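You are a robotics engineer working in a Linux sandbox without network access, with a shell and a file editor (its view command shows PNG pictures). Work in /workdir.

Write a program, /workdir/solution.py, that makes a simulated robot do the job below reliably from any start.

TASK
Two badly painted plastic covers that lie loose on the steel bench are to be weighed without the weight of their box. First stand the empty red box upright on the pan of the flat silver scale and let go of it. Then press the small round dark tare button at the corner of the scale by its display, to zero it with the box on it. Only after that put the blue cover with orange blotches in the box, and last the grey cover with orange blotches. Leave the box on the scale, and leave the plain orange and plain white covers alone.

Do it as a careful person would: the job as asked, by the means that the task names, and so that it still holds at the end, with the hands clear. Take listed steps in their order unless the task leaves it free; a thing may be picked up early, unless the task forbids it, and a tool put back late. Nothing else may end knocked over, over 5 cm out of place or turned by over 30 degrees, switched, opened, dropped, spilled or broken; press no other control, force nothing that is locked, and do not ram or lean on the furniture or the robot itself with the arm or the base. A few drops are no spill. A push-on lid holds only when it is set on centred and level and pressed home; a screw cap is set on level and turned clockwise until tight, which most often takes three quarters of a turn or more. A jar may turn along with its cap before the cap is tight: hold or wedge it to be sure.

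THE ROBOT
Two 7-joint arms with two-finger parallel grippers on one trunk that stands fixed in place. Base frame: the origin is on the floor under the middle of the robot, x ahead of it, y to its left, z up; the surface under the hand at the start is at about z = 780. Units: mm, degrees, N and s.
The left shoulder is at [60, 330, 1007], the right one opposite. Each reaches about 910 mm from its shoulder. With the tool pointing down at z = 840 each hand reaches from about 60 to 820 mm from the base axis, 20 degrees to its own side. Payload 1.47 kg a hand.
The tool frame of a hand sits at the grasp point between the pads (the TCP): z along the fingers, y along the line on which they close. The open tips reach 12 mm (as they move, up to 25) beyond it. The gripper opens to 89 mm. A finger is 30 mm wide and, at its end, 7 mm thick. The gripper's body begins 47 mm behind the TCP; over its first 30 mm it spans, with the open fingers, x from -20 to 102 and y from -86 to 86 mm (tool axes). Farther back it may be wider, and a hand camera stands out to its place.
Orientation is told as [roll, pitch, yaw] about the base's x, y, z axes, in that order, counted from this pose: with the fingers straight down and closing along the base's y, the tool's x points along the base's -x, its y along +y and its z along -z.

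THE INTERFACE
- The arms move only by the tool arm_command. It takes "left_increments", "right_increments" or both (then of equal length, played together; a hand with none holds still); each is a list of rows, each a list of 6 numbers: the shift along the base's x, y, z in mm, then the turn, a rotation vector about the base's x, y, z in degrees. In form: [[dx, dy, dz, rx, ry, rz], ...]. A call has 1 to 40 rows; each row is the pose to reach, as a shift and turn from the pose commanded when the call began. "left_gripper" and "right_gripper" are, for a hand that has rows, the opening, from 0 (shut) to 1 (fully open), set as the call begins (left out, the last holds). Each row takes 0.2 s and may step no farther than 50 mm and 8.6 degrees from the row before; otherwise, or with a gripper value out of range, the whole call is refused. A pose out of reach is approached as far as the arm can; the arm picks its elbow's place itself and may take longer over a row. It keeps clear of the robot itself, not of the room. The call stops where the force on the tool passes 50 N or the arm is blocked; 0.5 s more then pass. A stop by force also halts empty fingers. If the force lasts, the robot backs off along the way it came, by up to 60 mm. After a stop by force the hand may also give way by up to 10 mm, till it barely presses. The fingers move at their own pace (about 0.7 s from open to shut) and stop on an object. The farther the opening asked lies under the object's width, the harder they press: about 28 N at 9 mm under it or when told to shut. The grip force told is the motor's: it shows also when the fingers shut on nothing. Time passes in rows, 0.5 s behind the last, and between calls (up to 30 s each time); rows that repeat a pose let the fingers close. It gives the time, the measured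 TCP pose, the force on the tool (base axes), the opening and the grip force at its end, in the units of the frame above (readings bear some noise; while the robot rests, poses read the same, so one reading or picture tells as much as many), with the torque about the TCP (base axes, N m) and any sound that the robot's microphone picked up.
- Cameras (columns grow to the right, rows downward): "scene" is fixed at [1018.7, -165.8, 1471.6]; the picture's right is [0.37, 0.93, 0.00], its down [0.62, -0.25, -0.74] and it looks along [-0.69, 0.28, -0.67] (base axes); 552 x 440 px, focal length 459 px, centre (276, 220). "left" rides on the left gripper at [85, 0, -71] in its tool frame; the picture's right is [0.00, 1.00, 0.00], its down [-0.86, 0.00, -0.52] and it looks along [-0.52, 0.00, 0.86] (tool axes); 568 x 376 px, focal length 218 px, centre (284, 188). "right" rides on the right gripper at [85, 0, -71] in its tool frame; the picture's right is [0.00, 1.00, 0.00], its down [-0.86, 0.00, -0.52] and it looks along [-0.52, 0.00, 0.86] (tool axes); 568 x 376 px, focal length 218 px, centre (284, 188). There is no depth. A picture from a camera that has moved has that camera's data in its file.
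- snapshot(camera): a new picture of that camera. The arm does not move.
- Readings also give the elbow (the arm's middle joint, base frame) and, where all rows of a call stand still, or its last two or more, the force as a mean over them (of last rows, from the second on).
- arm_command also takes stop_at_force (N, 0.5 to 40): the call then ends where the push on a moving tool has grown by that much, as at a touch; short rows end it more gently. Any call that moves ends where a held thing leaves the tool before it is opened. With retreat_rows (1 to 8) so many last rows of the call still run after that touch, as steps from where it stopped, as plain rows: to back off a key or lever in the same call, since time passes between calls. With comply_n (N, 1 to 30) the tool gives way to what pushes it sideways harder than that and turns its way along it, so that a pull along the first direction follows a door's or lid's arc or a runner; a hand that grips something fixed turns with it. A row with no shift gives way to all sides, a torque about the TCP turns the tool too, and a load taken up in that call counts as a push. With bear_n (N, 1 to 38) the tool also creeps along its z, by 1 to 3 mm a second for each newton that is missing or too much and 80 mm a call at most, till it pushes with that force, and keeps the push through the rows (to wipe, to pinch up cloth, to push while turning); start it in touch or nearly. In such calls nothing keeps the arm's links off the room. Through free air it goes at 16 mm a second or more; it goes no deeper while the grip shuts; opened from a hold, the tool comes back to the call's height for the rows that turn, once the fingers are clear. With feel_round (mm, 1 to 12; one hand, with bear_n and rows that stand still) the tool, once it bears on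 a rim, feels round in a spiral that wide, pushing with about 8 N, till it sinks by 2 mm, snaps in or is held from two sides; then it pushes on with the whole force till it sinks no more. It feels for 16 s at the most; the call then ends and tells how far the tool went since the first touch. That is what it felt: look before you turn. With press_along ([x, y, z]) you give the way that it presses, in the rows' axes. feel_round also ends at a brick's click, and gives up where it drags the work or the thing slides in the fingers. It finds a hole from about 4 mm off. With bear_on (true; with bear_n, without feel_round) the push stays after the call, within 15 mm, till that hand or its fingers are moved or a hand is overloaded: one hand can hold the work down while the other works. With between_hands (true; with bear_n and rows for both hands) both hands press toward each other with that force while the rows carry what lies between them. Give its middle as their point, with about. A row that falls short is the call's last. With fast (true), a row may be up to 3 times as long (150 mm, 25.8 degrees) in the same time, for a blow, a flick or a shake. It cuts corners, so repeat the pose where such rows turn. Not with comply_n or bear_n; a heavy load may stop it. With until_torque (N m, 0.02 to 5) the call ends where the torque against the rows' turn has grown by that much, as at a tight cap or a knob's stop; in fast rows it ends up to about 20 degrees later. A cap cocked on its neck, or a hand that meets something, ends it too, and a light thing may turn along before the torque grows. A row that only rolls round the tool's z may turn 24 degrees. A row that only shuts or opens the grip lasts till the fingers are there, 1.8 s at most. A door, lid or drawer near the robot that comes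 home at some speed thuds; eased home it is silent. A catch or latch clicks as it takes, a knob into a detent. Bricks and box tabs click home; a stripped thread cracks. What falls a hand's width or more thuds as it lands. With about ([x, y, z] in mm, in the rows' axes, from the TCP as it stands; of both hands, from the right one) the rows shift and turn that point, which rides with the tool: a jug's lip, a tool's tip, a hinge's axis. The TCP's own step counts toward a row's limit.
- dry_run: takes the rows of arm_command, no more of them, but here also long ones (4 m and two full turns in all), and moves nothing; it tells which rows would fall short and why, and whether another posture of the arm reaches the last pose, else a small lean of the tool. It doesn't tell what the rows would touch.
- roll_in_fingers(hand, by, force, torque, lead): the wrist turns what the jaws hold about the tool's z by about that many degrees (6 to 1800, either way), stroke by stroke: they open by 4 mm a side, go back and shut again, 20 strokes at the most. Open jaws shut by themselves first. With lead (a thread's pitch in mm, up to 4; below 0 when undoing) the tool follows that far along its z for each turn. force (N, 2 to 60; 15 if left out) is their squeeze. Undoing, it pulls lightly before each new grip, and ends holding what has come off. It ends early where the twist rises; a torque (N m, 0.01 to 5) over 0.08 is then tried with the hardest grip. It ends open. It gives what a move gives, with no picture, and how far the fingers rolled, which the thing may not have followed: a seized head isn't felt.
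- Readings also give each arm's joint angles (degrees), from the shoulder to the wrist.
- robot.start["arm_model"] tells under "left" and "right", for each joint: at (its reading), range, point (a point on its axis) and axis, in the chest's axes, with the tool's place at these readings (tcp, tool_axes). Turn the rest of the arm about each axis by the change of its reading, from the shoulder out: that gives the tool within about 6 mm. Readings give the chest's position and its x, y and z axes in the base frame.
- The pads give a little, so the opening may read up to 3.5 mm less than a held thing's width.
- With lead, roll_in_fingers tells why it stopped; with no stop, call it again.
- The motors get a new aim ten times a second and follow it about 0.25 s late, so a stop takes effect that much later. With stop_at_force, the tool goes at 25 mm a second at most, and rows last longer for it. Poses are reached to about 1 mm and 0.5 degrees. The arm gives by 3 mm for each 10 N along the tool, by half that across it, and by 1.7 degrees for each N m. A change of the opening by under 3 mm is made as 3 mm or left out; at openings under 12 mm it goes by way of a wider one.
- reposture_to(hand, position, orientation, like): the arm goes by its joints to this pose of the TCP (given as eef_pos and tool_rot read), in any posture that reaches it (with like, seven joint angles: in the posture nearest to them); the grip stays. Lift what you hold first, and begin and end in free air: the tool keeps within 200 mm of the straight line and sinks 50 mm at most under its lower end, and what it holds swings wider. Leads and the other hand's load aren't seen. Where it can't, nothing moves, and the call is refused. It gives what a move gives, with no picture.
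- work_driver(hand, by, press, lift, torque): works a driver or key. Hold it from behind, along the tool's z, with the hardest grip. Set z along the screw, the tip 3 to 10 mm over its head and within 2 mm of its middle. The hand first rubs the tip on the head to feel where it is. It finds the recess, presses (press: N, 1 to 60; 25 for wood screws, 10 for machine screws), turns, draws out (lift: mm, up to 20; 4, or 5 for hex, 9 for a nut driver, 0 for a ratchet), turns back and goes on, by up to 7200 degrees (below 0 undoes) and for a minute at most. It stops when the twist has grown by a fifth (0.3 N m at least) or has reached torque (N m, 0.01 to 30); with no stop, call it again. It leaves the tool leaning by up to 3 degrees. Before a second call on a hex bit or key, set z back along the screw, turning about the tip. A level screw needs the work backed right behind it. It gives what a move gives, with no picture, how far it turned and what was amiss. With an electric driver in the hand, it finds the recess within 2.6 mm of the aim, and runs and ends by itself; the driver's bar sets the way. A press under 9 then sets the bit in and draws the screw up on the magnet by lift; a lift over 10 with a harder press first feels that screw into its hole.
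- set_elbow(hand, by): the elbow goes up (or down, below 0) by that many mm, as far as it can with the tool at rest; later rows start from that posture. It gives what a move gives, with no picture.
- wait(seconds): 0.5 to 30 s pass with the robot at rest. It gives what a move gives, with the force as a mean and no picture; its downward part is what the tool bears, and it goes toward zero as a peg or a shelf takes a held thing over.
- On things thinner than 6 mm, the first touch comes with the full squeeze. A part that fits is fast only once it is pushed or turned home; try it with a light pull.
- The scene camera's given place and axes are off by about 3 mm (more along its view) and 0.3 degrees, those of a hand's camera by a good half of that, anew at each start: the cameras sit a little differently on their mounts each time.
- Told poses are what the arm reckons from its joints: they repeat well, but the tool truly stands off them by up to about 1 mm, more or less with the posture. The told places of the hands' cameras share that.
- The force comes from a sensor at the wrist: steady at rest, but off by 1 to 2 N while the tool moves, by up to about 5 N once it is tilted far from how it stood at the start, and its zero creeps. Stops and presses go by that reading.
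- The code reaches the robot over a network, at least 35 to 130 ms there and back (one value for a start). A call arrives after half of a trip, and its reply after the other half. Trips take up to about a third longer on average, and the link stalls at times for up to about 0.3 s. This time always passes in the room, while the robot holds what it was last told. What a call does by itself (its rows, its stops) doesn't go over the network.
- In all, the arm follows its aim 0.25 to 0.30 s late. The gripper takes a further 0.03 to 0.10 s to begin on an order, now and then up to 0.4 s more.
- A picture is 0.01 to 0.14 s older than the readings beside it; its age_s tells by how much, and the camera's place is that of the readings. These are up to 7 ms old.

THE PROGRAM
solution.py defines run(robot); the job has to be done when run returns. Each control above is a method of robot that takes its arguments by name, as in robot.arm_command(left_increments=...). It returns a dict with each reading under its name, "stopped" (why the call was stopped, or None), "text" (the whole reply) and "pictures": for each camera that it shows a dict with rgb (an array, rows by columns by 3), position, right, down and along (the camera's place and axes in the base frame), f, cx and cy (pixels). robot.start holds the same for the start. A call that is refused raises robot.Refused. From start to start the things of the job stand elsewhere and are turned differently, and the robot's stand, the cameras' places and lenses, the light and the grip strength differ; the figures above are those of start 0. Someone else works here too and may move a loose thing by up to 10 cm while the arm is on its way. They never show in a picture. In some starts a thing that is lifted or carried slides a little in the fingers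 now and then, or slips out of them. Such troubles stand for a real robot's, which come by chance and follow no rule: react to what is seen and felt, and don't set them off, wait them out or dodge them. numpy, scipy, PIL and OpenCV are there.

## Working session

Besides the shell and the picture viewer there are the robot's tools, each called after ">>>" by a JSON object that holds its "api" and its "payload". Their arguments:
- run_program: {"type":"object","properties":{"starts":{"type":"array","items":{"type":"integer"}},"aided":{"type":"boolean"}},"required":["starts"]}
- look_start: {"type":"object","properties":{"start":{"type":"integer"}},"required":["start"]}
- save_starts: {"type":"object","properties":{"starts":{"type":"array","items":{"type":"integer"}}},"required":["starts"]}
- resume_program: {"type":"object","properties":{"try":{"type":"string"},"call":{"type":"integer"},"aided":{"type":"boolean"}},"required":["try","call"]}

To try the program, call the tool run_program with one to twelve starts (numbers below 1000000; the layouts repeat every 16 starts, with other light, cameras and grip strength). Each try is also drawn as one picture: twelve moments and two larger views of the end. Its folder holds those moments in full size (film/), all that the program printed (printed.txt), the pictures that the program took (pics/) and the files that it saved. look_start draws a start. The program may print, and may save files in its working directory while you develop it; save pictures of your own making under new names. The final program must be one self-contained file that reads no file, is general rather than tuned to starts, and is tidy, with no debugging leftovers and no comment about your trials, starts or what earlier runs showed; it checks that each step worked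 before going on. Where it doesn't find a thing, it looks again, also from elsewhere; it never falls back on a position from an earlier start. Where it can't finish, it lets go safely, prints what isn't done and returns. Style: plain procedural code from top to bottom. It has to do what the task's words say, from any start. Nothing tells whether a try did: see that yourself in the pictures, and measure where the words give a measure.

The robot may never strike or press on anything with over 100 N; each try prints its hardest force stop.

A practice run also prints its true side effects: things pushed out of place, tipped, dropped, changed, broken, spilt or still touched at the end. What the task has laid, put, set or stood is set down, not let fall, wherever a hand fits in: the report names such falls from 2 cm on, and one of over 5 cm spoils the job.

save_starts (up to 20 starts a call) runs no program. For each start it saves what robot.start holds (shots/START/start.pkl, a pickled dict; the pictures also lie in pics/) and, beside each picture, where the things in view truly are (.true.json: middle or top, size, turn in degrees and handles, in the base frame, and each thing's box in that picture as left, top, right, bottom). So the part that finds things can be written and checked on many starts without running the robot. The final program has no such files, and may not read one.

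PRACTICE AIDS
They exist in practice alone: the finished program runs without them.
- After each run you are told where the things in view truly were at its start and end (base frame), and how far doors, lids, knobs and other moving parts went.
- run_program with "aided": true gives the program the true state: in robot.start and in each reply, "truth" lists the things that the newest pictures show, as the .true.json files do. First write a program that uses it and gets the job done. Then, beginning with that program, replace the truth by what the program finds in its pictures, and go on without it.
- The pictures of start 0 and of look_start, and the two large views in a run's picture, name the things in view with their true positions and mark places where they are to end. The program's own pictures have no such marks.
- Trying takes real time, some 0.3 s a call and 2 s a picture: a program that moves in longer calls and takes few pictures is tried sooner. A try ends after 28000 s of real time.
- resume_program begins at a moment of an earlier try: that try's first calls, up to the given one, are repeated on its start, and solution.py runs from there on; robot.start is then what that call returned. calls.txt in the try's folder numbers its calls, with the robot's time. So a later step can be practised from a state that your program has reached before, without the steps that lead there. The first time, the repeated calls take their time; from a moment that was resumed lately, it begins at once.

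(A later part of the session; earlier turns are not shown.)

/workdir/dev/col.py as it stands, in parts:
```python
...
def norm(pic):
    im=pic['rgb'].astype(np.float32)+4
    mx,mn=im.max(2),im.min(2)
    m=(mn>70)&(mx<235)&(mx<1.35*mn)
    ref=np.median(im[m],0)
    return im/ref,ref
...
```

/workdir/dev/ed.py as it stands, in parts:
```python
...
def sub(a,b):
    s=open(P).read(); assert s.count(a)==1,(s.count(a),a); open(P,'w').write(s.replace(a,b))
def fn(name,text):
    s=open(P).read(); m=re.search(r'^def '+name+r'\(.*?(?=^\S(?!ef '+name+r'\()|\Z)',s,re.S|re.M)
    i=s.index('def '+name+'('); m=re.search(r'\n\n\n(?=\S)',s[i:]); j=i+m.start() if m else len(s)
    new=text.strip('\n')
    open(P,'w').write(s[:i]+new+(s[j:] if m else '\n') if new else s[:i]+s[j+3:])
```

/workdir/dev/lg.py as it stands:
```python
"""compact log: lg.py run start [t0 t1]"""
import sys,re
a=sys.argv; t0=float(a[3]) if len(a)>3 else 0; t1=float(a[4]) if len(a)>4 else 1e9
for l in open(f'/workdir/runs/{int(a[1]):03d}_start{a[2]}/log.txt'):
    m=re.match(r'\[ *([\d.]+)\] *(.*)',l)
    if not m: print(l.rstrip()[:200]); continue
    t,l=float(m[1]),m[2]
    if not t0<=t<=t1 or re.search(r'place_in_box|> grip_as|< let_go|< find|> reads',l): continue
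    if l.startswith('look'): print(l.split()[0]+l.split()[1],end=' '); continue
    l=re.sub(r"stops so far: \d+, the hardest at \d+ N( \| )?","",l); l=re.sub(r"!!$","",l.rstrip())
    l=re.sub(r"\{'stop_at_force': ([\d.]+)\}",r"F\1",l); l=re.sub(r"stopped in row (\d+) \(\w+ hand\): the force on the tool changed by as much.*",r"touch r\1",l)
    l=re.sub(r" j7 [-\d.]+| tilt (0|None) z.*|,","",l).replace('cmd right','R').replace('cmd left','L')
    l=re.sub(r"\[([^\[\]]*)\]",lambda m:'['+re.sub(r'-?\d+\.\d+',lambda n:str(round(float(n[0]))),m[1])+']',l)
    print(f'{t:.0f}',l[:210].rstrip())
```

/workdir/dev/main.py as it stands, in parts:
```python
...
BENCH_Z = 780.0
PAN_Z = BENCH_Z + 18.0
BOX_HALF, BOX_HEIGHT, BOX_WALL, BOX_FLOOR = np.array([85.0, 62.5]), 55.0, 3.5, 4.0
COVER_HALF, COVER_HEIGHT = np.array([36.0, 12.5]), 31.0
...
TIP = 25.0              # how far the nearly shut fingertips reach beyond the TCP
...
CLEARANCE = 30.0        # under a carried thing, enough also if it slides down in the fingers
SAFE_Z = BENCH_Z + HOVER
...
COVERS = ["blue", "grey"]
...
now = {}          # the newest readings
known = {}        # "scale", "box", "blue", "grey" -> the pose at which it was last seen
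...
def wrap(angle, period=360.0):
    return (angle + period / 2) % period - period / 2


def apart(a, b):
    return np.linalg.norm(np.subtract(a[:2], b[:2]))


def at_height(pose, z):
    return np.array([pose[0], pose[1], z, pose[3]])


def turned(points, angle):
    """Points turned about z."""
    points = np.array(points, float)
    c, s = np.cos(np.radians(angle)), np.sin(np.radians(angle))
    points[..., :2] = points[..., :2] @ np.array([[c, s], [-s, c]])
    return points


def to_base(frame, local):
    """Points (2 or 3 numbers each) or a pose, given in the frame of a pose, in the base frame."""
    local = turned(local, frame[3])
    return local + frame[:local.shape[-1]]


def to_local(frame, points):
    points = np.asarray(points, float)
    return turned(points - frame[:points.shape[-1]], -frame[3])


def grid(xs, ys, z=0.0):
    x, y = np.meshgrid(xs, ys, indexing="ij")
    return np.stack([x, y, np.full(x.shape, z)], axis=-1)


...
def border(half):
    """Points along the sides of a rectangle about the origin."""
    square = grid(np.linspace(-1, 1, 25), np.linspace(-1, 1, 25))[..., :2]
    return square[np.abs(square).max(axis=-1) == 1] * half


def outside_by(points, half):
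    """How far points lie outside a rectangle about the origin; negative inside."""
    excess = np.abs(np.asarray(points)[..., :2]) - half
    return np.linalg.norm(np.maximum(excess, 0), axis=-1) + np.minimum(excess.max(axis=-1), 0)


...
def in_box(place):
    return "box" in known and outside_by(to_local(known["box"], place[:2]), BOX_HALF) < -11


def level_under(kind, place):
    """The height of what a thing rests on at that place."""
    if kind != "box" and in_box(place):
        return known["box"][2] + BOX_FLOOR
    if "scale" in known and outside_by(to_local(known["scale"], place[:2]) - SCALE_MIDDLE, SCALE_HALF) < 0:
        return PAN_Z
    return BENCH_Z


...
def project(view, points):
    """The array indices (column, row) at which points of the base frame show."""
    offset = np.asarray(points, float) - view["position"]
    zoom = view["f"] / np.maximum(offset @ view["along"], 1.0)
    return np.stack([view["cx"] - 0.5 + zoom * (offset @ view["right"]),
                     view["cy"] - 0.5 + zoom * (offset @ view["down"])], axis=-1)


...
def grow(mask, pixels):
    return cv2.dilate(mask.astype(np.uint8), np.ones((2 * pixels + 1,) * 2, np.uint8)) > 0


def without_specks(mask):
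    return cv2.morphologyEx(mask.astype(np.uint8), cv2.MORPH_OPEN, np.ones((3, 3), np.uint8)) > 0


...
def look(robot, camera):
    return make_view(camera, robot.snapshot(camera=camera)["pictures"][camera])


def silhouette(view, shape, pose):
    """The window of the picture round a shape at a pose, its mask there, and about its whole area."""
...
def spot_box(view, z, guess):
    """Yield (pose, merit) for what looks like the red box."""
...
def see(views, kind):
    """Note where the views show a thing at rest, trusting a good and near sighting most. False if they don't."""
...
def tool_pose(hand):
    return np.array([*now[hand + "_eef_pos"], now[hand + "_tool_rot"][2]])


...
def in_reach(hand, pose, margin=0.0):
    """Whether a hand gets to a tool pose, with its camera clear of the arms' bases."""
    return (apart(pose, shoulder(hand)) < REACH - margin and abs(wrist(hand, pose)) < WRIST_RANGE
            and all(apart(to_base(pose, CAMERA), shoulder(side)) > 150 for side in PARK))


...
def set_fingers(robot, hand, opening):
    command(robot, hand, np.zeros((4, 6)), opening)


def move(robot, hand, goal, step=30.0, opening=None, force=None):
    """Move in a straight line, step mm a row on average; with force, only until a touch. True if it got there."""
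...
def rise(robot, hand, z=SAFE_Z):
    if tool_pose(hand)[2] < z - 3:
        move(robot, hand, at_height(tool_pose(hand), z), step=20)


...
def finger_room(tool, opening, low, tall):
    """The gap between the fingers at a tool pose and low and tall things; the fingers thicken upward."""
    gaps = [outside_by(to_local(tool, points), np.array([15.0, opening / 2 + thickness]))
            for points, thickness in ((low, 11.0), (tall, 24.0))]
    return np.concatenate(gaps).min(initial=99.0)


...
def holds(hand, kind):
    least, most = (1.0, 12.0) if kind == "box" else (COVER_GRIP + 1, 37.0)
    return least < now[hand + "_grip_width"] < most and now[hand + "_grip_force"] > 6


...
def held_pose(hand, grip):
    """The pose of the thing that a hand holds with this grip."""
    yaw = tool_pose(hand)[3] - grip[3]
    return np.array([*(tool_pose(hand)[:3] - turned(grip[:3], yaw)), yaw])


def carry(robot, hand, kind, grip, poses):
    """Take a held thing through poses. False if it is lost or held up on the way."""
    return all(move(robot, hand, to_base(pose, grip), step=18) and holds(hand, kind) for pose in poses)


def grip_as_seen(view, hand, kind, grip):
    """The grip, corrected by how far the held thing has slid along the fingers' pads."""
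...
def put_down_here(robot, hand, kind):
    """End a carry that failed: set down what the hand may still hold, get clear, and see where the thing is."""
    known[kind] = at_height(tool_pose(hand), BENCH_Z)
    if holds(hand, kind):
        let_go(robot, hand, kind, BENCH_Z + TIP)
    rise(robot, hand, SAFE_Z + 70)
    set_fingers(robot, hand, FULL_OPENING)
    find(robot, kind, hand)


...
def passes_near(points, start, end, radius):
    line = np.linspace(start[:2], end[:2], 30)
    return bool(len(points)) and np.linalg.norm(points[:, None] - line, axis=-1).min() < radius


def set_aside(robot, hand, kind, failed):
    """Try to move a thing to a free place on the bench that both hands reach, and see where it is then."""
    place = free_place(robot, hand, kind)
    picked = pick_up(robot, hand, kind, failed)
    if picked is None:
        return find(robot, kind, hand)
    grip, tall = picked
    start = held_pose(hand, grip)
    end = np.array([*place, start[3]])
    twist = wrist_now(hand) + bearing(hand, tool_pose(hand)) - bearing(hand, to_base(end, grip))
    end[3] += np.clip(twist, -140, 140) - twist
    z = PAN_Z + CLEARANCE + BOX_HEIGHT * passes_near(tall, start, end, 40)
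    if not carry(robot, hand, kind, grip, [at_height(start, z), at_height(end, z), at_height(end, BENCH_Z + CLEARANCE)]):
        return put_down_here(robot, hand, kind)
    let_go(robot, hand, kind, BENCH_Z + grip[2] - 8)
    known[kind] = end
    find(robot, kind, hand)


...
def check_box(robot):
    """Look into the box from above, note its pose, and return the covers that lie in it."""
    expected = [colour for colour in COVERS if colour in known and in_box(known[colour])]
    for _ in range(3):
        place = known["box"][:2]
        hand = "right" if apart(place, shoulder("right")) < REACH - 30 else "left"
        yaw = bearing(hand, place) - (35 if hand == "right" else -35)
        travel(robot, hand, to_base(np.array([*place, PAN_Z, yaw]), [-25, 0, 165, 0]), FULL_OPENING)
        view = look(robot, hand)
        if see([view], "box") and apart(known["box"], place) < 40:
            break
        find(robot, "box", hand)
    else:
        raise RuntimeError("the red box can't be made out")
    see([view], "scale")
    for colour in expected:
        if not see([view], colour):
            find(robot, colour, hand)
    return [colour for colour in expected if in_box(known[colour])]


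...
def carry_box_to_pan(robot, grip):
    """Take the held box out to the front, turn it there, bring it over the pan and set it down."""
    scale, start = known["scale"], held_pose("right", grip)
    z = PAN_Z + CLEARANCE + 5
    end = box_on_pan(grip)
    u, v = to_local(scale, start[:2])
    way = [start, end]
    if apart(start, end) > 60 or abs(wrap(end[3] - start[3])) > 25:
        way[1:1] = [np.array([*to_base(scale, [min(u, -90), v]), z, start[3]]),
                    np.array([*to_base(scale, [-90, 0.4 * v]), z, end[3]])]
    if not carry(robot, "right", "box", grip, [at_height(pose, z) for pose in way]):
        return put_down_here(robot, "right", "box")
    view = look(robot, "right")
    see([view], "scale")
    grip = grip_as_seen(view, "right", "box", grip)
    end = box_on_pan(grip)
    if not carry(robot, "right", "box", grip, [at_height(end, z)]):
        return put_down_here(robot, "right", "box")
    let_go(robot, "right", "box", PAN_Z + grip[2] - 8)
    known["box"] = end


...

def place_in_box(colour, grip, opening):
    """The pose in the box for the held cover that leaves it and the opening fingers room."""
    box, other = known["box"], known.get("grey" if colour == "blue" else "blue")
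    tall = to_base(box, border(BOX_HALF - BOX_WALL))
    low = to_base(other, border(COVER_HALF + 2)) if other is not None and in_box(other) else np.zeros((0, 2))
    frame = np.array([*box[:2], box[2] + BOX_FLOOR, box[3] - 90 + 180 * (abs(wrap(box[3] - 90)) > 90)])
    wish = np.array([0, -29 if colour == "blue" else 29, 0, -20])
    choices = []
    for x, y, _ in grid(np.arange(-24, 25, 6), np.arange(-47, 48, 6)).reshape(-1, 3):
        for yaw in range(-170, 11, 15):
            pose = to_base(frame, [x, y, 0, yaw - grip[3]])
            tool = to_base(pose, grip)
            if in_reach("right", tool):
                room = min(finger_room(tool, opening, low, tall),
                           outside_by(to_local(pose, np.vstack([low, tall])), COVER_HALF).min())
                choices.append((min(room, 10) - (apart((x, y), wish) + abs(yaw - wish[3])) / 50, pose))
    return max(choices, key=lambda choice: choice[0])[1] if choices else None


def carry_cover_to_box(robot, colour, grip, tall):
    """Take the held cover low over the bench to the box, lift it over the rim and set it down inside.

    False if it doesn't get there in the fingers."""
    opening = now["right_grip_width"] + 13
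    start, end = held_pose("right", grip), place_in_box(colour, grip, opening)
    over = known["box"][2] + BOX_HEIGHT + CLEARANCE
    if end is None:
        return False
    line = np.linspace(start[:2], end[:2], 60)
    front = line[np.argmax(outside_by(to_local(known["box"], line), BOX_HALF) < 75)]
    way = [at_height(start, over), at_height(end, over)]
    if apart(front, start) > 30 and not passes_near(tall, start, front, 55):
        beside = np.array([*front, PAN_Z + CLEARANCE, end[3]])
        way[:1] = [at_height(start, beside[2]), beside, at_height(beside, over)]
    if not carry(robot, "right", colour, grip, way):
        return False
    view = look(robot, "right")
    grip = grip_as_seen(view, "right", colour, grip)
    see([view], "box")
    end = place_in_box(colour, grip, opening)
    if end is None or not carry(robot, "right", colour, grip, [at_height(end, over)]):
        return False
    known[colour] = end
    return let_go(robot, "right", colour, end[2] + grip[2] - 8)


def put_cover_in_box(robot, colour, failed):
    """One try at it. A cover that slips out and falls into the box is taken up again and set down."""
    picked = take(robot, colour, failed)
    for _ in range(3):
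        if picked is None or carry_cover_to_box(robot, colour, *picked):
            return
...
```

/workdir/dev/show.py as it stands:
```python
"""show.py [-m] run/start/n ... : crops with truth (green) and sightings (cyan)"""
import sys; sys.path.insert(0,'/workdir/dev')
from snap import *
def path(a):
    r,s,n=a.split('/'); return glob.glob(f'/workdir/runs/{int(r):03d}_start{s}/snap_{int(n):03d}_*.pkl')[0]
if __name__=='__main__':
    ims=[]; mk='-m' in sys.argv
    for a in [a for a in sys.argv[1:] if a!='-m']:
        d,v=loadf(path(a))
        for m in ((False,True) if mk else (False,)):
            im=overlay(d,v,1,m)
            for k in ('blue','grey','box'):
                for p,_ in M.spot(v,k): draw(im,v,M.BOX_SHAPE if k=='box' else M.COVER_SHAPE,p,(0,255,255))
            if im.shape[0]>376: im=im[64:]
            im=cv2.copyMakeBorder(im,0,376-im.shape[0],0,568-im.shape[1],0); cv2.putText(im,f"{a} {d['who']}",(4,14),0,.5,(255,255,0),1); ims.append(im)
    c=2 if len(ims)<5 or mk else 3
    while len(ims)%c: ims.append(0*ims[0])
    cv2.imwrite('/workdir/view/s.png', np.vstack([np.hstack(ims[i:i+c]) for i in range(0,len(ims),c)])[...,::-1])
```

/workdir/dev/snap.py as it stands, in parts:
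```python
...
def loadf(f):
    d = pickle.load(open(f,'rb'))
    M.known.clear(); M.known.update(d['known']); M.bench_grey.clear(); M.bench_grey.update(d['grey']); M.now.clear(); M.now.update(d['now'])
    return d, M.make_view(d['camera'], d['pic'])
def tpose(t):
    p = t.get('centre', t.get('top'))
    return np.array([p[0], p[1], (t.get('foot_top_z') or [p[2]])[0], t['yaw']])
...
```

View /workdir/view/s.png

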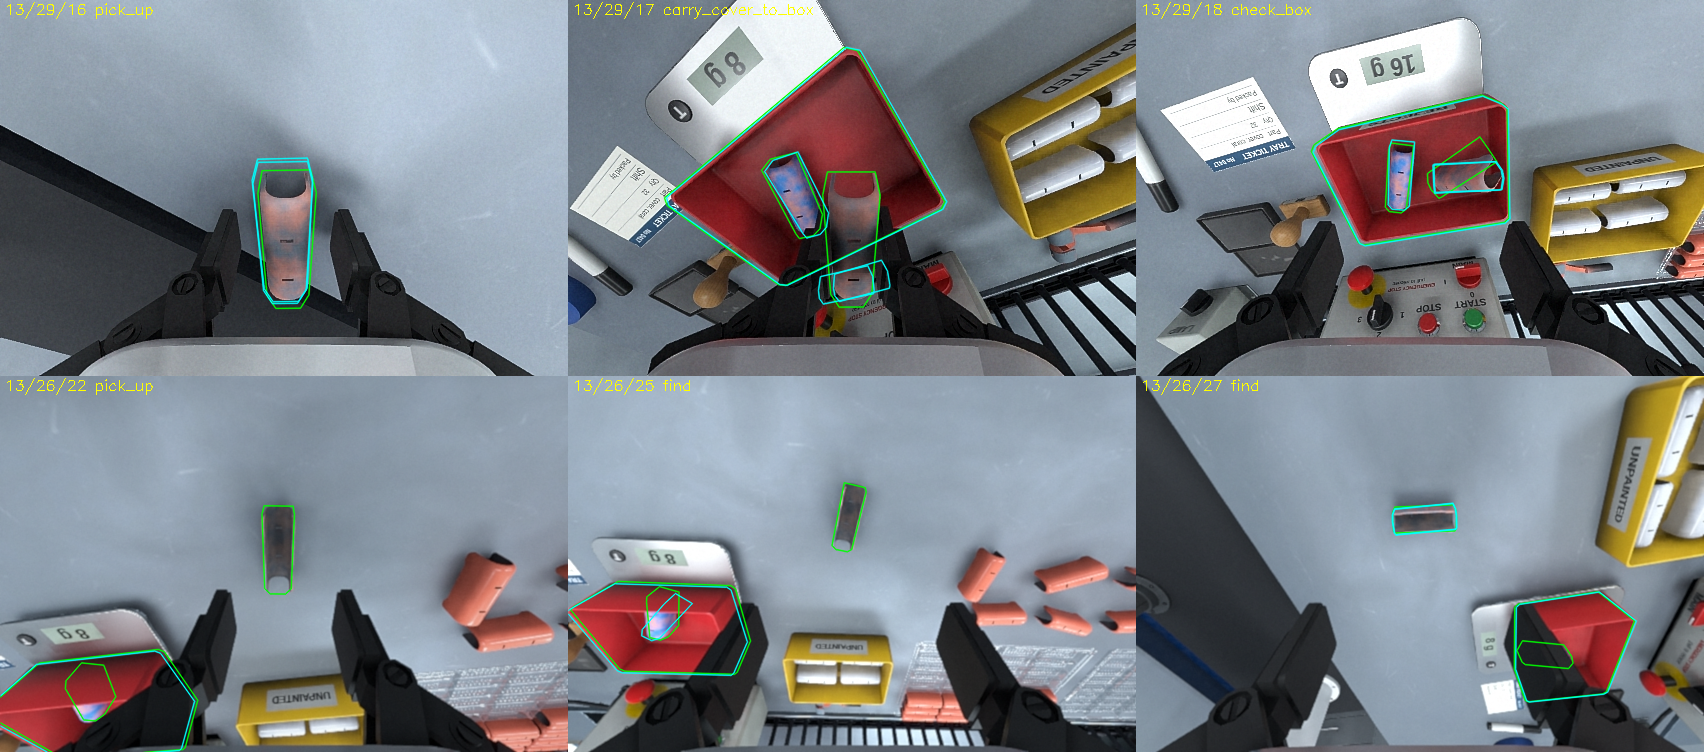

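```bash
cd /workdir && cat dev/snap.py && cat dev/ev.py && python3 dev/lg.py 13 31 70 125 | cut -c1-200
```

```text
import sys, pickle, glob, numpy as np, cv2
sys.path.insert(0,'/workdir/dev')
import main as M
def load(run, n):
    f = glob.glob(f'/workdir/runs/{int(run):03d}_*/snap_{int(n):03d}_*.pkl')[0]
    return loadf(f)
def loadf(f):
    d = pickle.load(open(f,'rb'))
    M.known.clear(); M.known.update(d['known']); M.bench_grey.clear(); M.bench_grey.update(d['grey']); M.now.clear(); M.now.update(d['now'])
    return d, M.make_view(d['camera'], d['pic'])
def tpose(t):
    p = t.get('centre', t.get('top'))
    return np.array([p[0], p[1], (t.get('foot_top_z') or [p[2]])[0], t['yaw']])
def draw(img, view, shape, pose, col, s=1):
    h = cv2.convexHull(M.project(view, M.to_base(pose, shape.reshape(-1,3))).astype(np.float32))[:,0]
    cv2.polylines(img, [np.round(np.clip((h+.5)*s-.5,-9999,9999)*16).astype(np.int32)], True, col, 1, cv2.LINE_AA, 4)
def overlay(d, v, s=1, masks=False):
    img = cv2.resize(np.ascontiguousarray(d['pic']['rgb']), None, fx=s, fy=s, interpolation=cv2.INTER_CUBIC)
    if masks:
        for k,c in (('blue',(0,0,255)),('pink',(255,160,200)),('blotch',(255,0,255)),('orange',(255,128,0)),('red',(128,0,0))):
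            img[cv2.resize(v[k].astype(np.uint8), None, fx=s, fy=s, interpolation=cv2.INTER_NEAREST)>0]=c
    for t in d['truth'] or []:
        if t['name']=='scrapped cover': draw(img, v, M.COVER_SHAPE, tpose(t), (0,255,0), s)
        if t['name']=='red reject box': draw(img, v, M.BOX_SHAPE, tpose(t), (0,255,0), s)
    return img
if __name__=='__main__':
    run=sys.argv[1]; ims=[]
    mk = '-m' in sys.argv
    for n in [a for a in sys.argv[2:] if a!='-m']:
        d,v=load(run,n); im=overlay(d,v,1,mk); im=cv2.copyMakeBorder(im,0,440-im.shape[0],0,568-im.shape[1],0) if any(1 for _ in [0]) else im
        cv2.putText(im,f"{n} {d['who']}",(4,14),0,.5,(255,255,0),1); ims.append(im)
    if all(not i[380:].any() for i in ims): ims=[i[:376] for i in ims]
    c=2 if len(ims)<5 else 3
    while len(ims)%c: ims.append(0*ims[0])
    cv2.imwrite('/workdir/view/s.png', np.vstack([np.hstack(ims[i:i+c]) for i in range(0,len(ims),c)])[...,::-1])
"""evaluate cover/box spotting on all snaps of given runs: python3 dev/ev.py [-v] runs..."""
import sys; sys.path.insert(0,'/workdir/dev')
from snap import *
from multiprocessing import Pool
def ev(f):
    d,v=loadf(f); out=[]
    if not d['truth']: return out
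    cov=[tpose(t) for t in d['truth'] if t['name']=='scrapped cover']
    box=[tpose(t) for t in d['truth'] if t['name']=='red reject box']
    for k,T in (('blue',cov),('grey',cov),('box',box)):
        held=None
        for p,m in M.spot(v,k):
            if T:
                t=min(T,key=lambda t:M.apart(t,p)); e=M.to_local(t,p[:2]); 
                out.append((f,k,M.apart(t,p),e,M.wrap(p[3]-t[3],180),m,p,t[2]))
            else: out.append((f,k,999,np.zeros(2),0,m,p,0))
    return out
if __name__=='__main__':
    V='-v' in sys.argv
    fs=[f for r in sys.argv[1:] if r!='-v' for f in sorted(glob.glob(f'/workdir/runs/{int(r):03d}_*/snap_*.pkl'))]
    R=sum(Pool(2).map(ev,fs),[])
    for f,k,e,el,ey,m,p,tz in R:
        if V or (e>(25 if 'scene' in f else 9) or abs(ey)>6) and abs(tz-p[2])<10 or e>40: print(f[14:-4],k,f'{e:.1f}',np.round(el,1),f'{ey:.1f} m{m:.2f}',np.round(p), tz)
    for k in ('blue','grey','box'):
        E=[r[2] for r in R if r[1]==k and 'scene' not in r[0] and r[2]<40 and abs(r[7]-r[6][2])<10]
        print(k,len(E),np.round(np.percentile(E,[50,90,100]),1))
72 R 14 [487 -44 857 -20] w 24.5 gf 16.4 Fz -0.1
74 R 4 [488 -45 913 -20] w 20.8 gf 0.1 Fz 0.1  !!stopped in row 4 (right hand): the held thing left the tool; the commanded pose is now the measured one
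74 > put_down_here right blue
75 R 3 [488 -44 965 -20] w 20.8 gf 0.0 Fz -0.1
77 R 4 [488 -44 965 -20] w 88.3 gf 0.1 Fz -0.1
77 > find blue right
look12 look13 77 see blue [483 -65 780 55] err 2.7 0.0 tilt 144 z [775 815]
77 < put_down_here None
77 > check_box
79 R 6 [562 -181 963 -20] w 88.3 gf 0.0 Fz 0.2
look14 79 see box [584 -189 798 90] err 4.1 0.5
79 see scale [580 -186 798 1] err 4.9 1.0
79 < check_box []
79 > pick_up right blue []
84 R 20 [484 -65 895 -125] w 54.2 gf 0.1 Fz 0.2
look15 84 see blue [479 -69 780 54] err 3.0 -0.5 tilt 144 z [775 815]
85 R 1 [474 -76 883 -126] w 54.2 gf 0.0 Fz 0.1
89 R 19 [475 -75 823 -125] w 54.2 gf 0.1 Fz 0.1 F4 !!touch r18
89 < pick_up None
89 > find blue
90 R 4 [475 -76 895 -125] w 54.2 gf 0.0 Fz 0.0
look16 look17 90 see blue [479 -69 780 54] err 3.0 -1.0 tilt 144 z [775 815]
90 > pick_up right blue [[475 -76 810 234]]
91 R 1 [489 -57 895 -126] w 54.2 gf 0.0 Fz 0.5
look18 91 see blue [478 -69 780 52] err 3.6 -3.0 tilt 144 z [775 815]
93 R 1 [478 -68 882 -128] w 37.5 gf 0.1 Fz 0.3
97 R 19 [479 -69 818 -128] w 37.5 gf 0.0 Fz 0.3 F4 !!touch r19
98 R 1 [479 -69 821 -128] w 37.5 gf 0.0 Fz 0.0
look19 98 see blue [479 -70 780 51] err 4.0 -3.0 tilt 144 z [775 815]
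100 R 4 [479 -69 821 -128] w 31.9 gf 28.1 Fz 0.6
100 < pick_up [[0 0 41 180] 'arr(1294 2)']
102 R 6 [479 -69 924 -128] w 31.9 gf 27.6 Fz 0.0
106 R 20 [584 -212 925 -20] w 31.9 gf 27.9 Fz 0.1
look20 106 < grip_as_seen [0 0 41 180]
106 see box [585 -191 798 90] err 2.8 0.0
107 R 1 [585 -214 923 -20] w 31.9 gf 27.5 Fz 0.0
107 > let_go right blue 834.9
114 R 30 [584 -214 850 -20] w 31.9 gf 28.1 Fz 0.1 F2.5
116 R 6 [585 -214 843 -20] w 31.9 gf 28.1 Fz 0.5 F2.5 !!touch r5
117 R 4 [585 -214 843 -20] w 31.9 gf 27.7 Fz 0.2 F4.0 !!touch r3
118 R 4 [585 -214 843 -20] w 45.0 gf 0.1 Fz 0.1
120 R 4 [585 -214 913 -20] w 45.0 gf 0.1 Fz -0.1
120 > check_box
121 R 3 [561 -182 962 -20] w 88.7 gf 0.1 Fz -0.3
look21 121 see box [585 -190 798 90] err 3.4 0.0
121 see scale [581 -188 798 0] err 3.7 0.0
121 see blue [580 -206 802 -200] err 5.6 0.5 tilt 144 z [797 837]
121 < check_box ['blue']
121 > pick_up right grey [[475 -76 810 234]]
124 R 13 [258 53 895 -77] w 53.9 gf 0.0 Fz -0.1
look22 124 see grey [259 53 780 101] err 2.7 -2.0
```

```bash
cd /workdir && cat > dev/zoom.py <<'E'
"""zoom.py run/start/n:colourindex ... : enlarged crops round the true covers, raw | gain | masks"""
import sys; sys.path.insert(0,'/workdir/dev')
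from snap import *
from show import path
rows=[]
for a in sys.argv[1:]:
    a,i=a.split(':'); d,v=loadf(path(a))
    cs=[t for t in d['truth'] if t['name']=='scrapped cover']
    t=max(cs,key=lambda t:t.get('tilt',0)) if i=='t' else max(cs,key=lambda t:t['centre'][2]) if i=='h' else cs[int(i)]
    c=M.project(v,t['centre']); r=int(max(40,55*v['f']/np.linalg.norm(v['position']-t['centre'])))
    def crop(im): return cv2.resize(cv2.getRectSubPix(np.ascontiguousarray(im),(2*r,2*r),(float(c[0]),float(c[1]))),(280,280),interpolation=cv2.INTER_NEAREST)
    raw=v['rgb']; g=np.clip(raw/np.array(d['grey'][d['camera']])*170,0,255).astype(np.uint8)
    m=np.zeros_like(raw); m[v['clear']]=(90,90,90); m[v['pink']]=(255,160,200); m[v['blotch']]=(255,255,255); m[v['blue']]=(0,0,255); m[v['red']]=(200,0,0); m[v['orange']]=(255,128,0)
    col=np.vstack([crop(g),crop(m)]); cv2.putText(col,f"{a} t{t.get('tilt',0)}",(4,14),0,.5,(255,255,0),1); rows.append(col)
n=6
while len(rows)%n and len(rows)>n: rows.append(0*rows[0])
cv2.imwrite('/workdir/view/s.png',np.vstack([np.hstack(rows[i:i+n]) for i in range(0,len(rows),n)])[...,::-1])
E
python3 dev/zoom.py 13/26/17:t 13/26/22:t 13/26/27:t 13/26/29:t 13/26/20:t 13/29/17:h 13/31/11:t 13/31/13:t 13/31/14:t 13/31/15:t 13/31/16:t 13/31/17:t
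```

```text
(no output)
```

View /workdir/view/s.png

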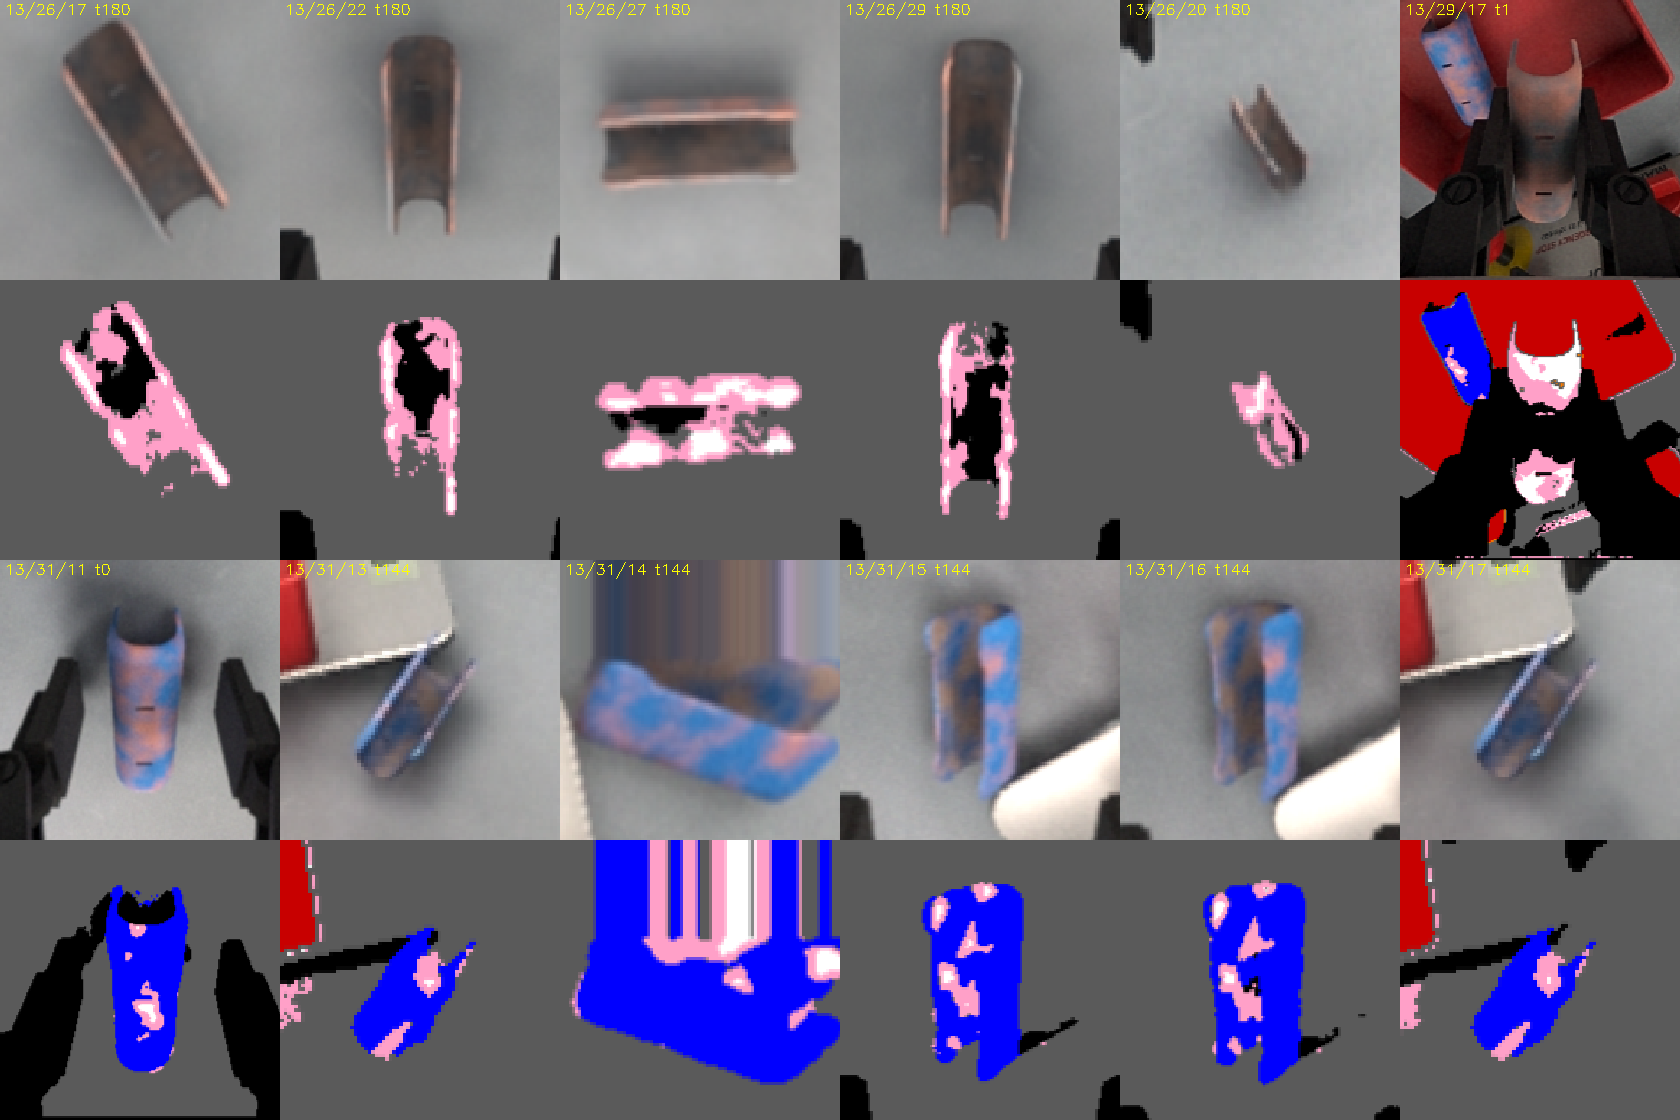

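```bash
cd /workdir && cat > dev/held.py <<'E'
"""held.py runs: true offset of a held thing from the TCP against the estimate"""
import sys; sys.path.insert(0,'/workdir/dev')
from snap import *
import re
for r in sys.argv[1:]:
  for dd in sorted(glob.glob(f'/workdir/runs/{int(r):03d}_start*'),key=lambda s:int(s.split('start')[-1])):
    L=open(dd+'/log.txt').read().split('\n'); out=[]
    for i,l in enumerate(L):
        m=re.search(r'> grip_as_seen view right (\w+) (\[.*\])',l)
        if not m: continue
        n=int(re.search(r'look (\d+)',L[i-1] if 'look' in L[i-1] else L[i-2])[1]); kind=m[1]; grip=np.array(eval(m[2]))
        d,v=loadf(glob.glob(f'{dd}/snap_{n:03d}_*')[0])
        held=M.held_pose('right',grip)
        T=[t for t in d['truth'] if t['name']==('red reject box' if kind=='box' else 'scrapped cover')]
        if not T: out.append(kind+' none'); continue
        t=max(T,key=lambda t:t['centre'][2]); e=M.to_local(held,np.array(t['centre']))
        e[2]-= 27.5 if kind=='box' else 15.5
        g=M.grip_as_seen(v,'right',kind,grip); est=M.to_local(held,M.held_pose('right',g)[:2])
        out.append(f"{kind} true {np.round(e).astype(int)} t{t.get('tilt',0)} est {np.round(est).astype(int)}")
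    print(dd.split('/')[-1],' | '.join(out))
E
python3 dev/held.py 9 10 11 12 13
```

```text
Traceback (most recent call last):
  File "/workdir/dev/held.py", line 7, in <module>
    L=open(dd+'/log.txt').read().split('\n'); out=[]
      ~~~~^^^^^^^^^^^^^^^
FileNotFoundError: [Errno 2] No such file or directory: '/workdir/runs/009_start0/log.txt'
```

```bash
cd /workdir && python3 dev/held.py 10 11 12 13
```

```text
010_start1 box true [3 1 0] t1 est [0 0] | blue true [-2 -1  0] t0 est [0 0] | grey true [-2 -1 -1] t0 est [-20   0]
010_start6 box true [-1 -1  0] t0 est [0 0] | blue true [-3  0 -1] t1 est [-22   0] | grey true [ 2 -1  0] t0 est [0 0]
010_start7 box true [ 0  0 -1] t1 est [0 0] | blue true [-4  0  0] t1 est [-21   0] | grey true [-4  0  0] t0 est [-22   0]
010_start8 box true [-1  0  0] t0 est [1 0] | blue true [-3  0  0] t0 est [-23   0] | grey true [-3  0  0] t0 est [-23   0]
010_start9 box true [-2  0 -1] t0 est [0 0] | blue true [-4  1  0] t0 est [-22   0] | grey true [-2  0  0] t0 est [0 0]
010_start10 box true [ 1  0 -1] t0 est [-1  0] | blue true [-4 -1  0] t1 est [0 0] | grey true [-2 -1  0] t0 est [-22   0]
010_start11 box true [ 1  0 -1] t0 est [0 0] | blue true [-2 -1  0] t0 est [0 0] | grey true [-4  0  0] t0 est [-2  0]
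010_start12 box true [-2  0  0] t0 est [0 0] | blue true [-4  1  0] t0 est [0 0] | grey true [-3  0  0] t0 est [-20   0]
011_start14 box true [-1  0 -6] t1 est [0 0] | blue true [-1  0  0] t0 est [-22   0] | grey true [-7  1 -3] t93 est [-11   0]
011_start15 box true [ 0 -1 -6] t0 est [1 0] | box true [1 0 0] t0 est [0 0] | blue true [-2  0  0] t0 est [0 0] | grey true [-3  0  0] t1 est [-1  0]
011_start16 box true [-3 -1  0] t0 est [0 0] | blue true [-2  0  0] t0 est [0 0] | grey true [3 0 0] t1 est [6 0]
011_start17 box true [-4  0  0] t0 est [0 0] | blue true [-3  0  0] t1 est [0 0] | grey true [-4  0  0] t0 est [-22   0]
011_start18 box true [1 0 0] t0 est [-1  0] | blue true [0 0 0] t0 est [0 0] | grey true [-1  0  0] t1 est [0 0]
011_start19 box true [0 0 1] t0 est [-1  0] | blue true [-4  0  0] t0 est [-22   0] | grey true [-1  0  0] t0 est [0 0]
011_start20 box true [-2  1  0] t0 est [0 0] | blue true [-2  1  1] t0 est [-20   0] | grey true [-2  1  1] t1 est [0 0]
011_start21 box true [0 0 0] t0 est [0 0] | blue true [1 0 0] t0 est [22  0] | grey true [0 0 1] t1 est [0 0]
011_start22 box true [ 3  1 -5] t0 est [1 0] | blue true [ 1 -1  0] t0 est [-22   0] | grey true [ 3 -1  0] t0 est [-21   0]
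011_start23 box true [0 0 1] t0 est [0 0] | blue true [-3  0  0] t0 est [-4  0] | grey true [2 0 1] t0 est [0 0]
011_start24 box true [ -1   0 -15] t1 est [2 0] | blue true [-7  1 -2] t101 est [-11   0] | grey true [-3 -1  0] t0 est [-20   0]
011_start25 box true [-1  0  0] t0 est [-1  0] | blue true [ 0 -1  1] t0 est [0 0] | grey true [0 0 0] t0 est [0 0]
012_start14 box true [-2  0 -1] t0 est [1 0] | blue true [-4  1 -2] t110 est [0 0] | grey true [-1  0  0] t1 est [-2  0]
012_start23 box true [1 0 0] t1 est [0 0] | blue true [-2 -1  1] t0 est [0 0] | grey true [0 0 0] t0 est [-1  0]
012_start24 box true [ 0  1 -9] t1 est [2 0] | blue true [ 0 -1 -3] t91 est [-2  0] | grey true [-4 -1  0] t2 est [0 0]
013_start26 box true [-2  0  0] t0 est [2 0] | blue true [3 0 0] t0 est [22  0]
013_start27 box true [ 0  0 -1] t0 est [1 0] | blue true [-1  0  1] t0 est [-24   0] | grey true [-2  0  0] t0 est [-23   0]
013_start28 box true [0 0 0] t0 est [1 0] | blue true [-4 -1  1] t0 est [0 0] | grey true [-4  0  0] t0 est [0 0]
013_start29 box true [ 0 -1  0] t0 est [0 0] | blue true [-4  0  0] t1 est [0 0] | grey true [-1  0  0] t1 est [-17   0]
013_start30 box true [1 0 0] t0 est [0 0] | blue true [0 0 0] t0 est [0 0] | grey true [-1  0  0] t0 est [0 0]
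013_start31 box true [-1  0  0] t0 est [-1  0] | blue true [ 4 -2  0] t146 est [0 0] | grey true [-2  1  0] t0 est [-22   0]
013_start32 box true [-3  0  0] t0 est [-2  0] | blue true [-4 -1  1] t0 est [0 0] | grey true [4 0 0] t0 est [0 0]
013_start33 box true [0 0 0] t0 est [1 0] | blue true [0 0 0] t1 est [-21   0] | grey true [0 0 0] t0 est [-24   0]
013_start34 box true [-2  0  0] t0 est [0 0] | blue true [-1  0  0] t0 est [-21   0] | grey true [-3  0  0] t0 est [-24   0]
013_start35 box true [1 0 0] t0 est [-1  0] | blue true [ 0  1 -1] t0 est [0 0] | grey true [0 1 0] t0 est [0 0]
013_start36 box true [-2  0  0] t0 est [1 0] | blue true [-3  0  0] t0 est [0 0] | grey true [-2  0  0] t0 est [0 0]
013_start37 box true [-3  0  0] t0 est [1 0] | blue true [2 1 0] t1 est [0 0] | grey true [-1  0  0] t0 est [-2  0]
```

```bash
cd /workdir && cat > dev/px.py <<'E'
import sys; sys.path.insert(0,'/workdir/dev')
from snap import *
from show import path
def maps(d):
    rgb=cv2.GaussianBlur(d['pic']['rgb'].astype(np.float32),(0,0),.6)+4
    r,l,b=np.moveaxis(np.log(rgb/d['grey'][d['camera']]),2,0); return l,r-l,b-l
for a in sys.argv[1:]:
    d,v=loadf(path(a)); l,re,bl=maps(d)
    cs=[t for t in d['truth'] if t['name']=='scrapped cover']; t=max(cs,key=lambda t:(t.get('tilt',0)>5,t['centre'][2]))
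    w,m,_=M.silhouette(v,M.COVER_SHAPE,tpose(t)); m=~M.grow(~m,2)
    f=lambda x:np.round(np.percentile(x,[5,25,50,75,95]),2)
    print(a,'grey',np.round(d['grey'][d['camera']]),'\n  cover l',f(l[w][m]),'re',f(re[w][m]),'bl',f(bl[w][m]))
    if d['camera']!='scene':
        fm=np.zeros_like(l,bool); fm[300:335,60:200]=1; fm[300:335,370:500]=1; fm&=M.without_specks(l<-0.8); fm=~M.grow(~fm,2)
        if fm.sum(): print('  finger l',f(l[fm]),'re',f(re[fm]),'bl',f(bl[fm]))
E
python3 dev/px.py 13/26/17 13/26/22 13/26/27 13/26/29 13/26/20 13/29/17 13/29/16 13/31/15 13/32/17 13/33/17 13/35/17
```

```text
13/26/17 grey [155. 171. 187.] 
  cover l [-1.03 -0.9  -0.81 -0.69 -0.17] re [-0.    0.05  0.1   0.15  0.19] bl [-0.08 -0.05 -0.02 -0.01  0.01]
  finger l [-2.7  -2.14 -1.79 -1.57 -1.46] re [-0.02  0.02  0.05  0.15  0.21] bl [-0.06 -0.03 -0.02  0.    0.04]
13/26/22 grey [155. 171. 187.] 
  cover l [-1.14 -0.96 -0.85 -0.66 -0.11] re [0.   0.05 0.1  0.15 0.19] bl [-0.08 -0.05 -0.03 -0.01  0.01]
  finger l [-2.21 -1.8  -1.68 -1.41 -1.31] re [-0.02  0.01  0.03  1.33  1.4 ] bl [-0.04 -0.02  0.    0.01  0.03]
13/26/27 grey [155. 171. 187.] 
  cover l [-1.02 -0.8  -0.66 -0.4  -0.08] re [0.03 0.09 0.13 0.17 0.23] bl [-0.08 -0.05 -0.03 -0.01  0.01]
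  finger l [-2.31 -1.77 -1.58 -1.39 -1.26] re [-0.28  0.01  0.04  0.07  0.19] bl [-0.06 -0.04 -0.02 -0.    0.3 ]
13/26/29 grey [155. 171. 187.] 
  cover l [-1.14 -1.01 -0.92 -0.76 -0.31] re [-0.02  0.05  0.11  0.15  0.2 ] bl [-0.08 -0.06 -0.03 -0.    0.02]
  finger l [-2.23 -1.69 -1.55 -1.42 -1.05] re [-0.    0.02  0.07  0.1   0.13] bl [-0.06 -0.04 -0.03 -0.    0.02]
13/26/20 grey [133. 147. 160.] 
  cover l [-0.9  -0.66 -0.56 -0.33 -0.05] re [0.01 0.07 0.11 0.14 0.18] bl [-0.06 -0.05 -0.02  0.    0.02]
13/29/17 grey [160. 174. 189.] 
  cover l [-2.13 -1.33 -0.97 -0.67 -0.43] re [0.02 0.14 0.23 0.33 0.41] bl [-0.13 -0.09 -0.06 -0.02  0.03]
  finger l [-3.01 -2.35 -2.1  -1.92 -0.9 ] re [-0.06  0.03  0.07  0.11  0.17] bl [-0.1  -0.06 -0.02  0.02  0.1 ]Traceback (most recent call last):
  File "/workdir/dev/px.py", line 12, in <module>
    print(a,'grey',np.round(d['grey'][d['camera']]),'\n  cover l',f(l[w][m]),'re',f(re[w][m]),'bl',f(bl[w][m]))
                                                                  ~^^^^^^^^^
  File "/workdir/dev/px.py", line 11, in <lambda>
    f=lambda x:np.round(np.percentile(x,[5,25,50,75,95]),2)
                        ~~~~~~~~~~~~~^^^^^^^^^^^^^^^^^^^
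    return _quantile_unchecked(
        a, q, axis, out, overwrite_input, method, keepdims, weights)
    return _ureduce(a,
                    func=_quantile_ureduce_func,
    ...<5 lines>...
                    overwrite_input=overwrite_input,
                    method=method)
    r = func(a, **kwargs)
    result = _quantile(arr,
                       quantiles=q,
    ...<2 lines>...
                       out=out,
                       weights=wgt)
    slices_having_nans = np.isnan(arr[-1, ...])
                                  ~~~^^^^^^^^^
IndexError: index -1 is out of bounds for axis 0 with size 0
```

```bash
cd /workdir && cp dev/main.py dev/main_v2.py && cat dev/ed.py
python3 - <<'E'
import sys; sys.path.insert(0,'dev')
from ed import *
fn('let_go','''def lower(robot, hand, kind, floor):
    """Lower a held thing until it rests, at the TCP height floor at the latest. False if it slips out."""
    for force in (2.5, 4.0):
        if not holds(hand, kind) or move(robot, hand, at_height(tool_pose(hand), floor), step=2.5, force=force):
            break
    return holds(hand, kind)


def let_go(robot, hand, kind):
    set_fingers(robot, hand, 26 if kind == "box" else max(now[hand + "_grip_width"], 25) + 13)
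    rise(robot, hand, max(SAFE_Z, tool_pose(hand)[2] + 70))


def set_down(robot, hand, kind, floor):
    lower(robot, hand, kind, floor)
    let_go(robot, hand, kind)
''')
sub('''        let_go(robot, hand, kind, BENCH_Z + TIP)
    rise(''','''        set_down(robot, hand, kind, BENCH_Z + TIP)
    rise(''')
sub('let_go(robot, hand, kind, BENCH_Z + grip[2] - 8)','set_down(robot, hand, kind, BENCH_Z + grip[2] - 8)')
sub('let_go(robot, "right", "box", PAN_Z + grip[2] - 8)','set_down(robot, "right", "box", PAN_Z + grip[2] - 8)')
sub('                let_go(robot, hand, kind, BENCH_Z + TIP)','                set_down(robot, hand, kind, BENCH_Z + TIP)')
fn('grip_as_seen','''def box_grip_as_seen(view, grip):
    """The right hand's grip on the box, corrected by how far the box has slid along the fingers' pads."""
    held = held_pose("right", grip)
    slides = [to_local(held, pose) for pose, _ in spot_box(view, held[2], held)]
    slides = [slide for slide in slides if np.linalg.norm(slide[:2]) < 35 and abs(wrap(slide[3], 180)) < 15]
    if not slides:
        return grip
    along = turned([1.0, 0, 0, 0], grip[3])
    return grip - along * (slides[0] @ along)
''')
sub('grip = grip_as_seen(view, "right", "box", grip)','grip = box_grip_as_seen(view, grip)')
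fn('place_in_box','''def place_in_box(colour, grip, opening, blocked):
    """The pose in the box that leaves the held cover and the opening fingers room, away from blocked poses."""
    box = known["box"]
    tall = to_base(box, border(BOX_HALF - BOX_WALL))
    low = np.vstack([np.zeros((0, 2))] + [to_base(known[other], border(COVER_HALF + 2))
                                          for other in covers_in_box() if other != colour])
    frame = np.array([*box[:2], box[2] + BOX_FLOOR, box[3] - 90 + 180 * (abs(wrap(box[3] - 90)) > 90)])
    wish = np.array([0, -29 if colour == "blue" else 29, 0, -20])
    choices = []
    for x, y, _ in grid(np.arange(-24, 25, 6), np.arange(-47, 48, 6)).reshape(-1, 3):
        for yaw in range(-170, 11, 15):
            pose = to_base(frame, [x, y, 0, yaw - grip[3]])
            tool = to_base(pose, grip)
            if in_reach("right", tool):
                room = min(finger_room(tool, opening, low, tall),
                           outside_by(to_local(pose, np.vstack([low, tall])), COVER_HALF + [5, 0]).min())
                penalty = (apart((x, y), wish) + abs(yaw - wish[3])) / 50
                penalty += sum(max(0.0, 5 - apart(pose, bad) / 5) for bad in blocked)
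                choices.append((min(room, 10) - penalty, pose))
    return max(choices, key=lambda choice: choice[0])[1] if choices else None
''')
fn('carry_cover_to_box','''def carry_cover_to_box(robot, colour, grip, tall):
    """Take the held cover low over the bench to the box, lift it over the rim and set it down on the floor inside.

    False if it doesn't get there in the fingers."""
    opening, blocked = now["right_grip_width"] + 13, []
    start, end = held_pose("right", grip), place_in_box(colour, grip, opening, blocked)
    over = known["box"][2] + BOX_HEIGHT + CLEARANCE
    if end is None:
        return False
    line = np.linspace(start[:2], end[:2], 60)
    front = line[np.argmax(outside_by(to_local(known["box"], line), BOX_HALF) < 75)]
    way = [at_height(start, over), at_height(end, over)]
    if apart(front, start) > 30 and not passes_near(tall, start, front, 55):
        beside = np.array([*front, PAN_Z + CLEARANCE, end[3]])
        way[:1] = [at_height(start, beside[2]), beside, at_height(beside, over)]
    while len(blocked) < 4 and carry(robot, "right", colour, grip, way):
        view = look(robot, "right")
        for kind in ["box"] + [other for other in covers_in_box() if other != colour]:
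            see([view], kind)
        end = place_in_box(colour, grip, opening, blocked)
        if end is None:
            return False
        way = [at_height(end, over)]
        if not (carry(robot, "right", colour, grip, way) and lower(robot, "right", colour, end[2] + grip[2] - 8)):
            return False
        if held_pose("right", grip)[2] < end[2] + 18:
            let_go(robot, "right", colour)
            known[colour] = end
            return True
        blocked.append(end)
    return False
''')
sub('''def level_under(kind, place):''','''def covers_in_box():
    return [colour for colour in COVERS if colour in known and in_box(known[colour])]


def level_under(kind, place):''')
sub('    expected = [colour for colour in COVERS if colour in known and in_box(known[colour])]\n','    expected = covers_in_box()\n')
sub('    return [colour for colour in expected if in_box(known[colour])]','    return covers_in_box()')
E
grep -n "let_go\|set_down\|spot(" dev/main.py
```

```text
import re
P='/workdir/dev/main.py'
def sub(a,b):
    s=open(P).read(); assert s.count(a)==1,(s.count(a),a); open(P,'w').write(s.replace(a,b))
def fn(name,text):
    s=open(P).read(); m=re.search(r'^def '+name+r'\(.*?(?=^\S(?!ef '+name+r'\()|\Z)',s,re.S|re.M)
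    i=s.index('def '+name+'('); m=re.search(r'\n\n\n(?=\S)',s[i:]); j=i+m.start() if m else len(s)
    new=text.strip('\n')
    open(P,'w').write(s[:i]+new+(s[j:] if m else '\n') if new else s[:i]+s[j+3:])
334:def spot(view, kind, held=None):
345:            for view in views for pose, merit in spot(view, kind)]
627:def let_go(robot, hand, kind):
632:def set_down(robot, hand, kind, floor):
634:    let_go(robot, hand, kind)
641:        set_down(robot, hand, kind, BENCH_Z + TIP)
684:    set_down(robot, hand, kind, BENCH_Z + grip[2] - 8)
761:    set_down(robot, "right", "box", PAN_Z + grip[2] - 8)
840:            let_go(robot, "right", colour)
901:                set_down(robot, hand, kind, BENCH_Z + TIP)
```

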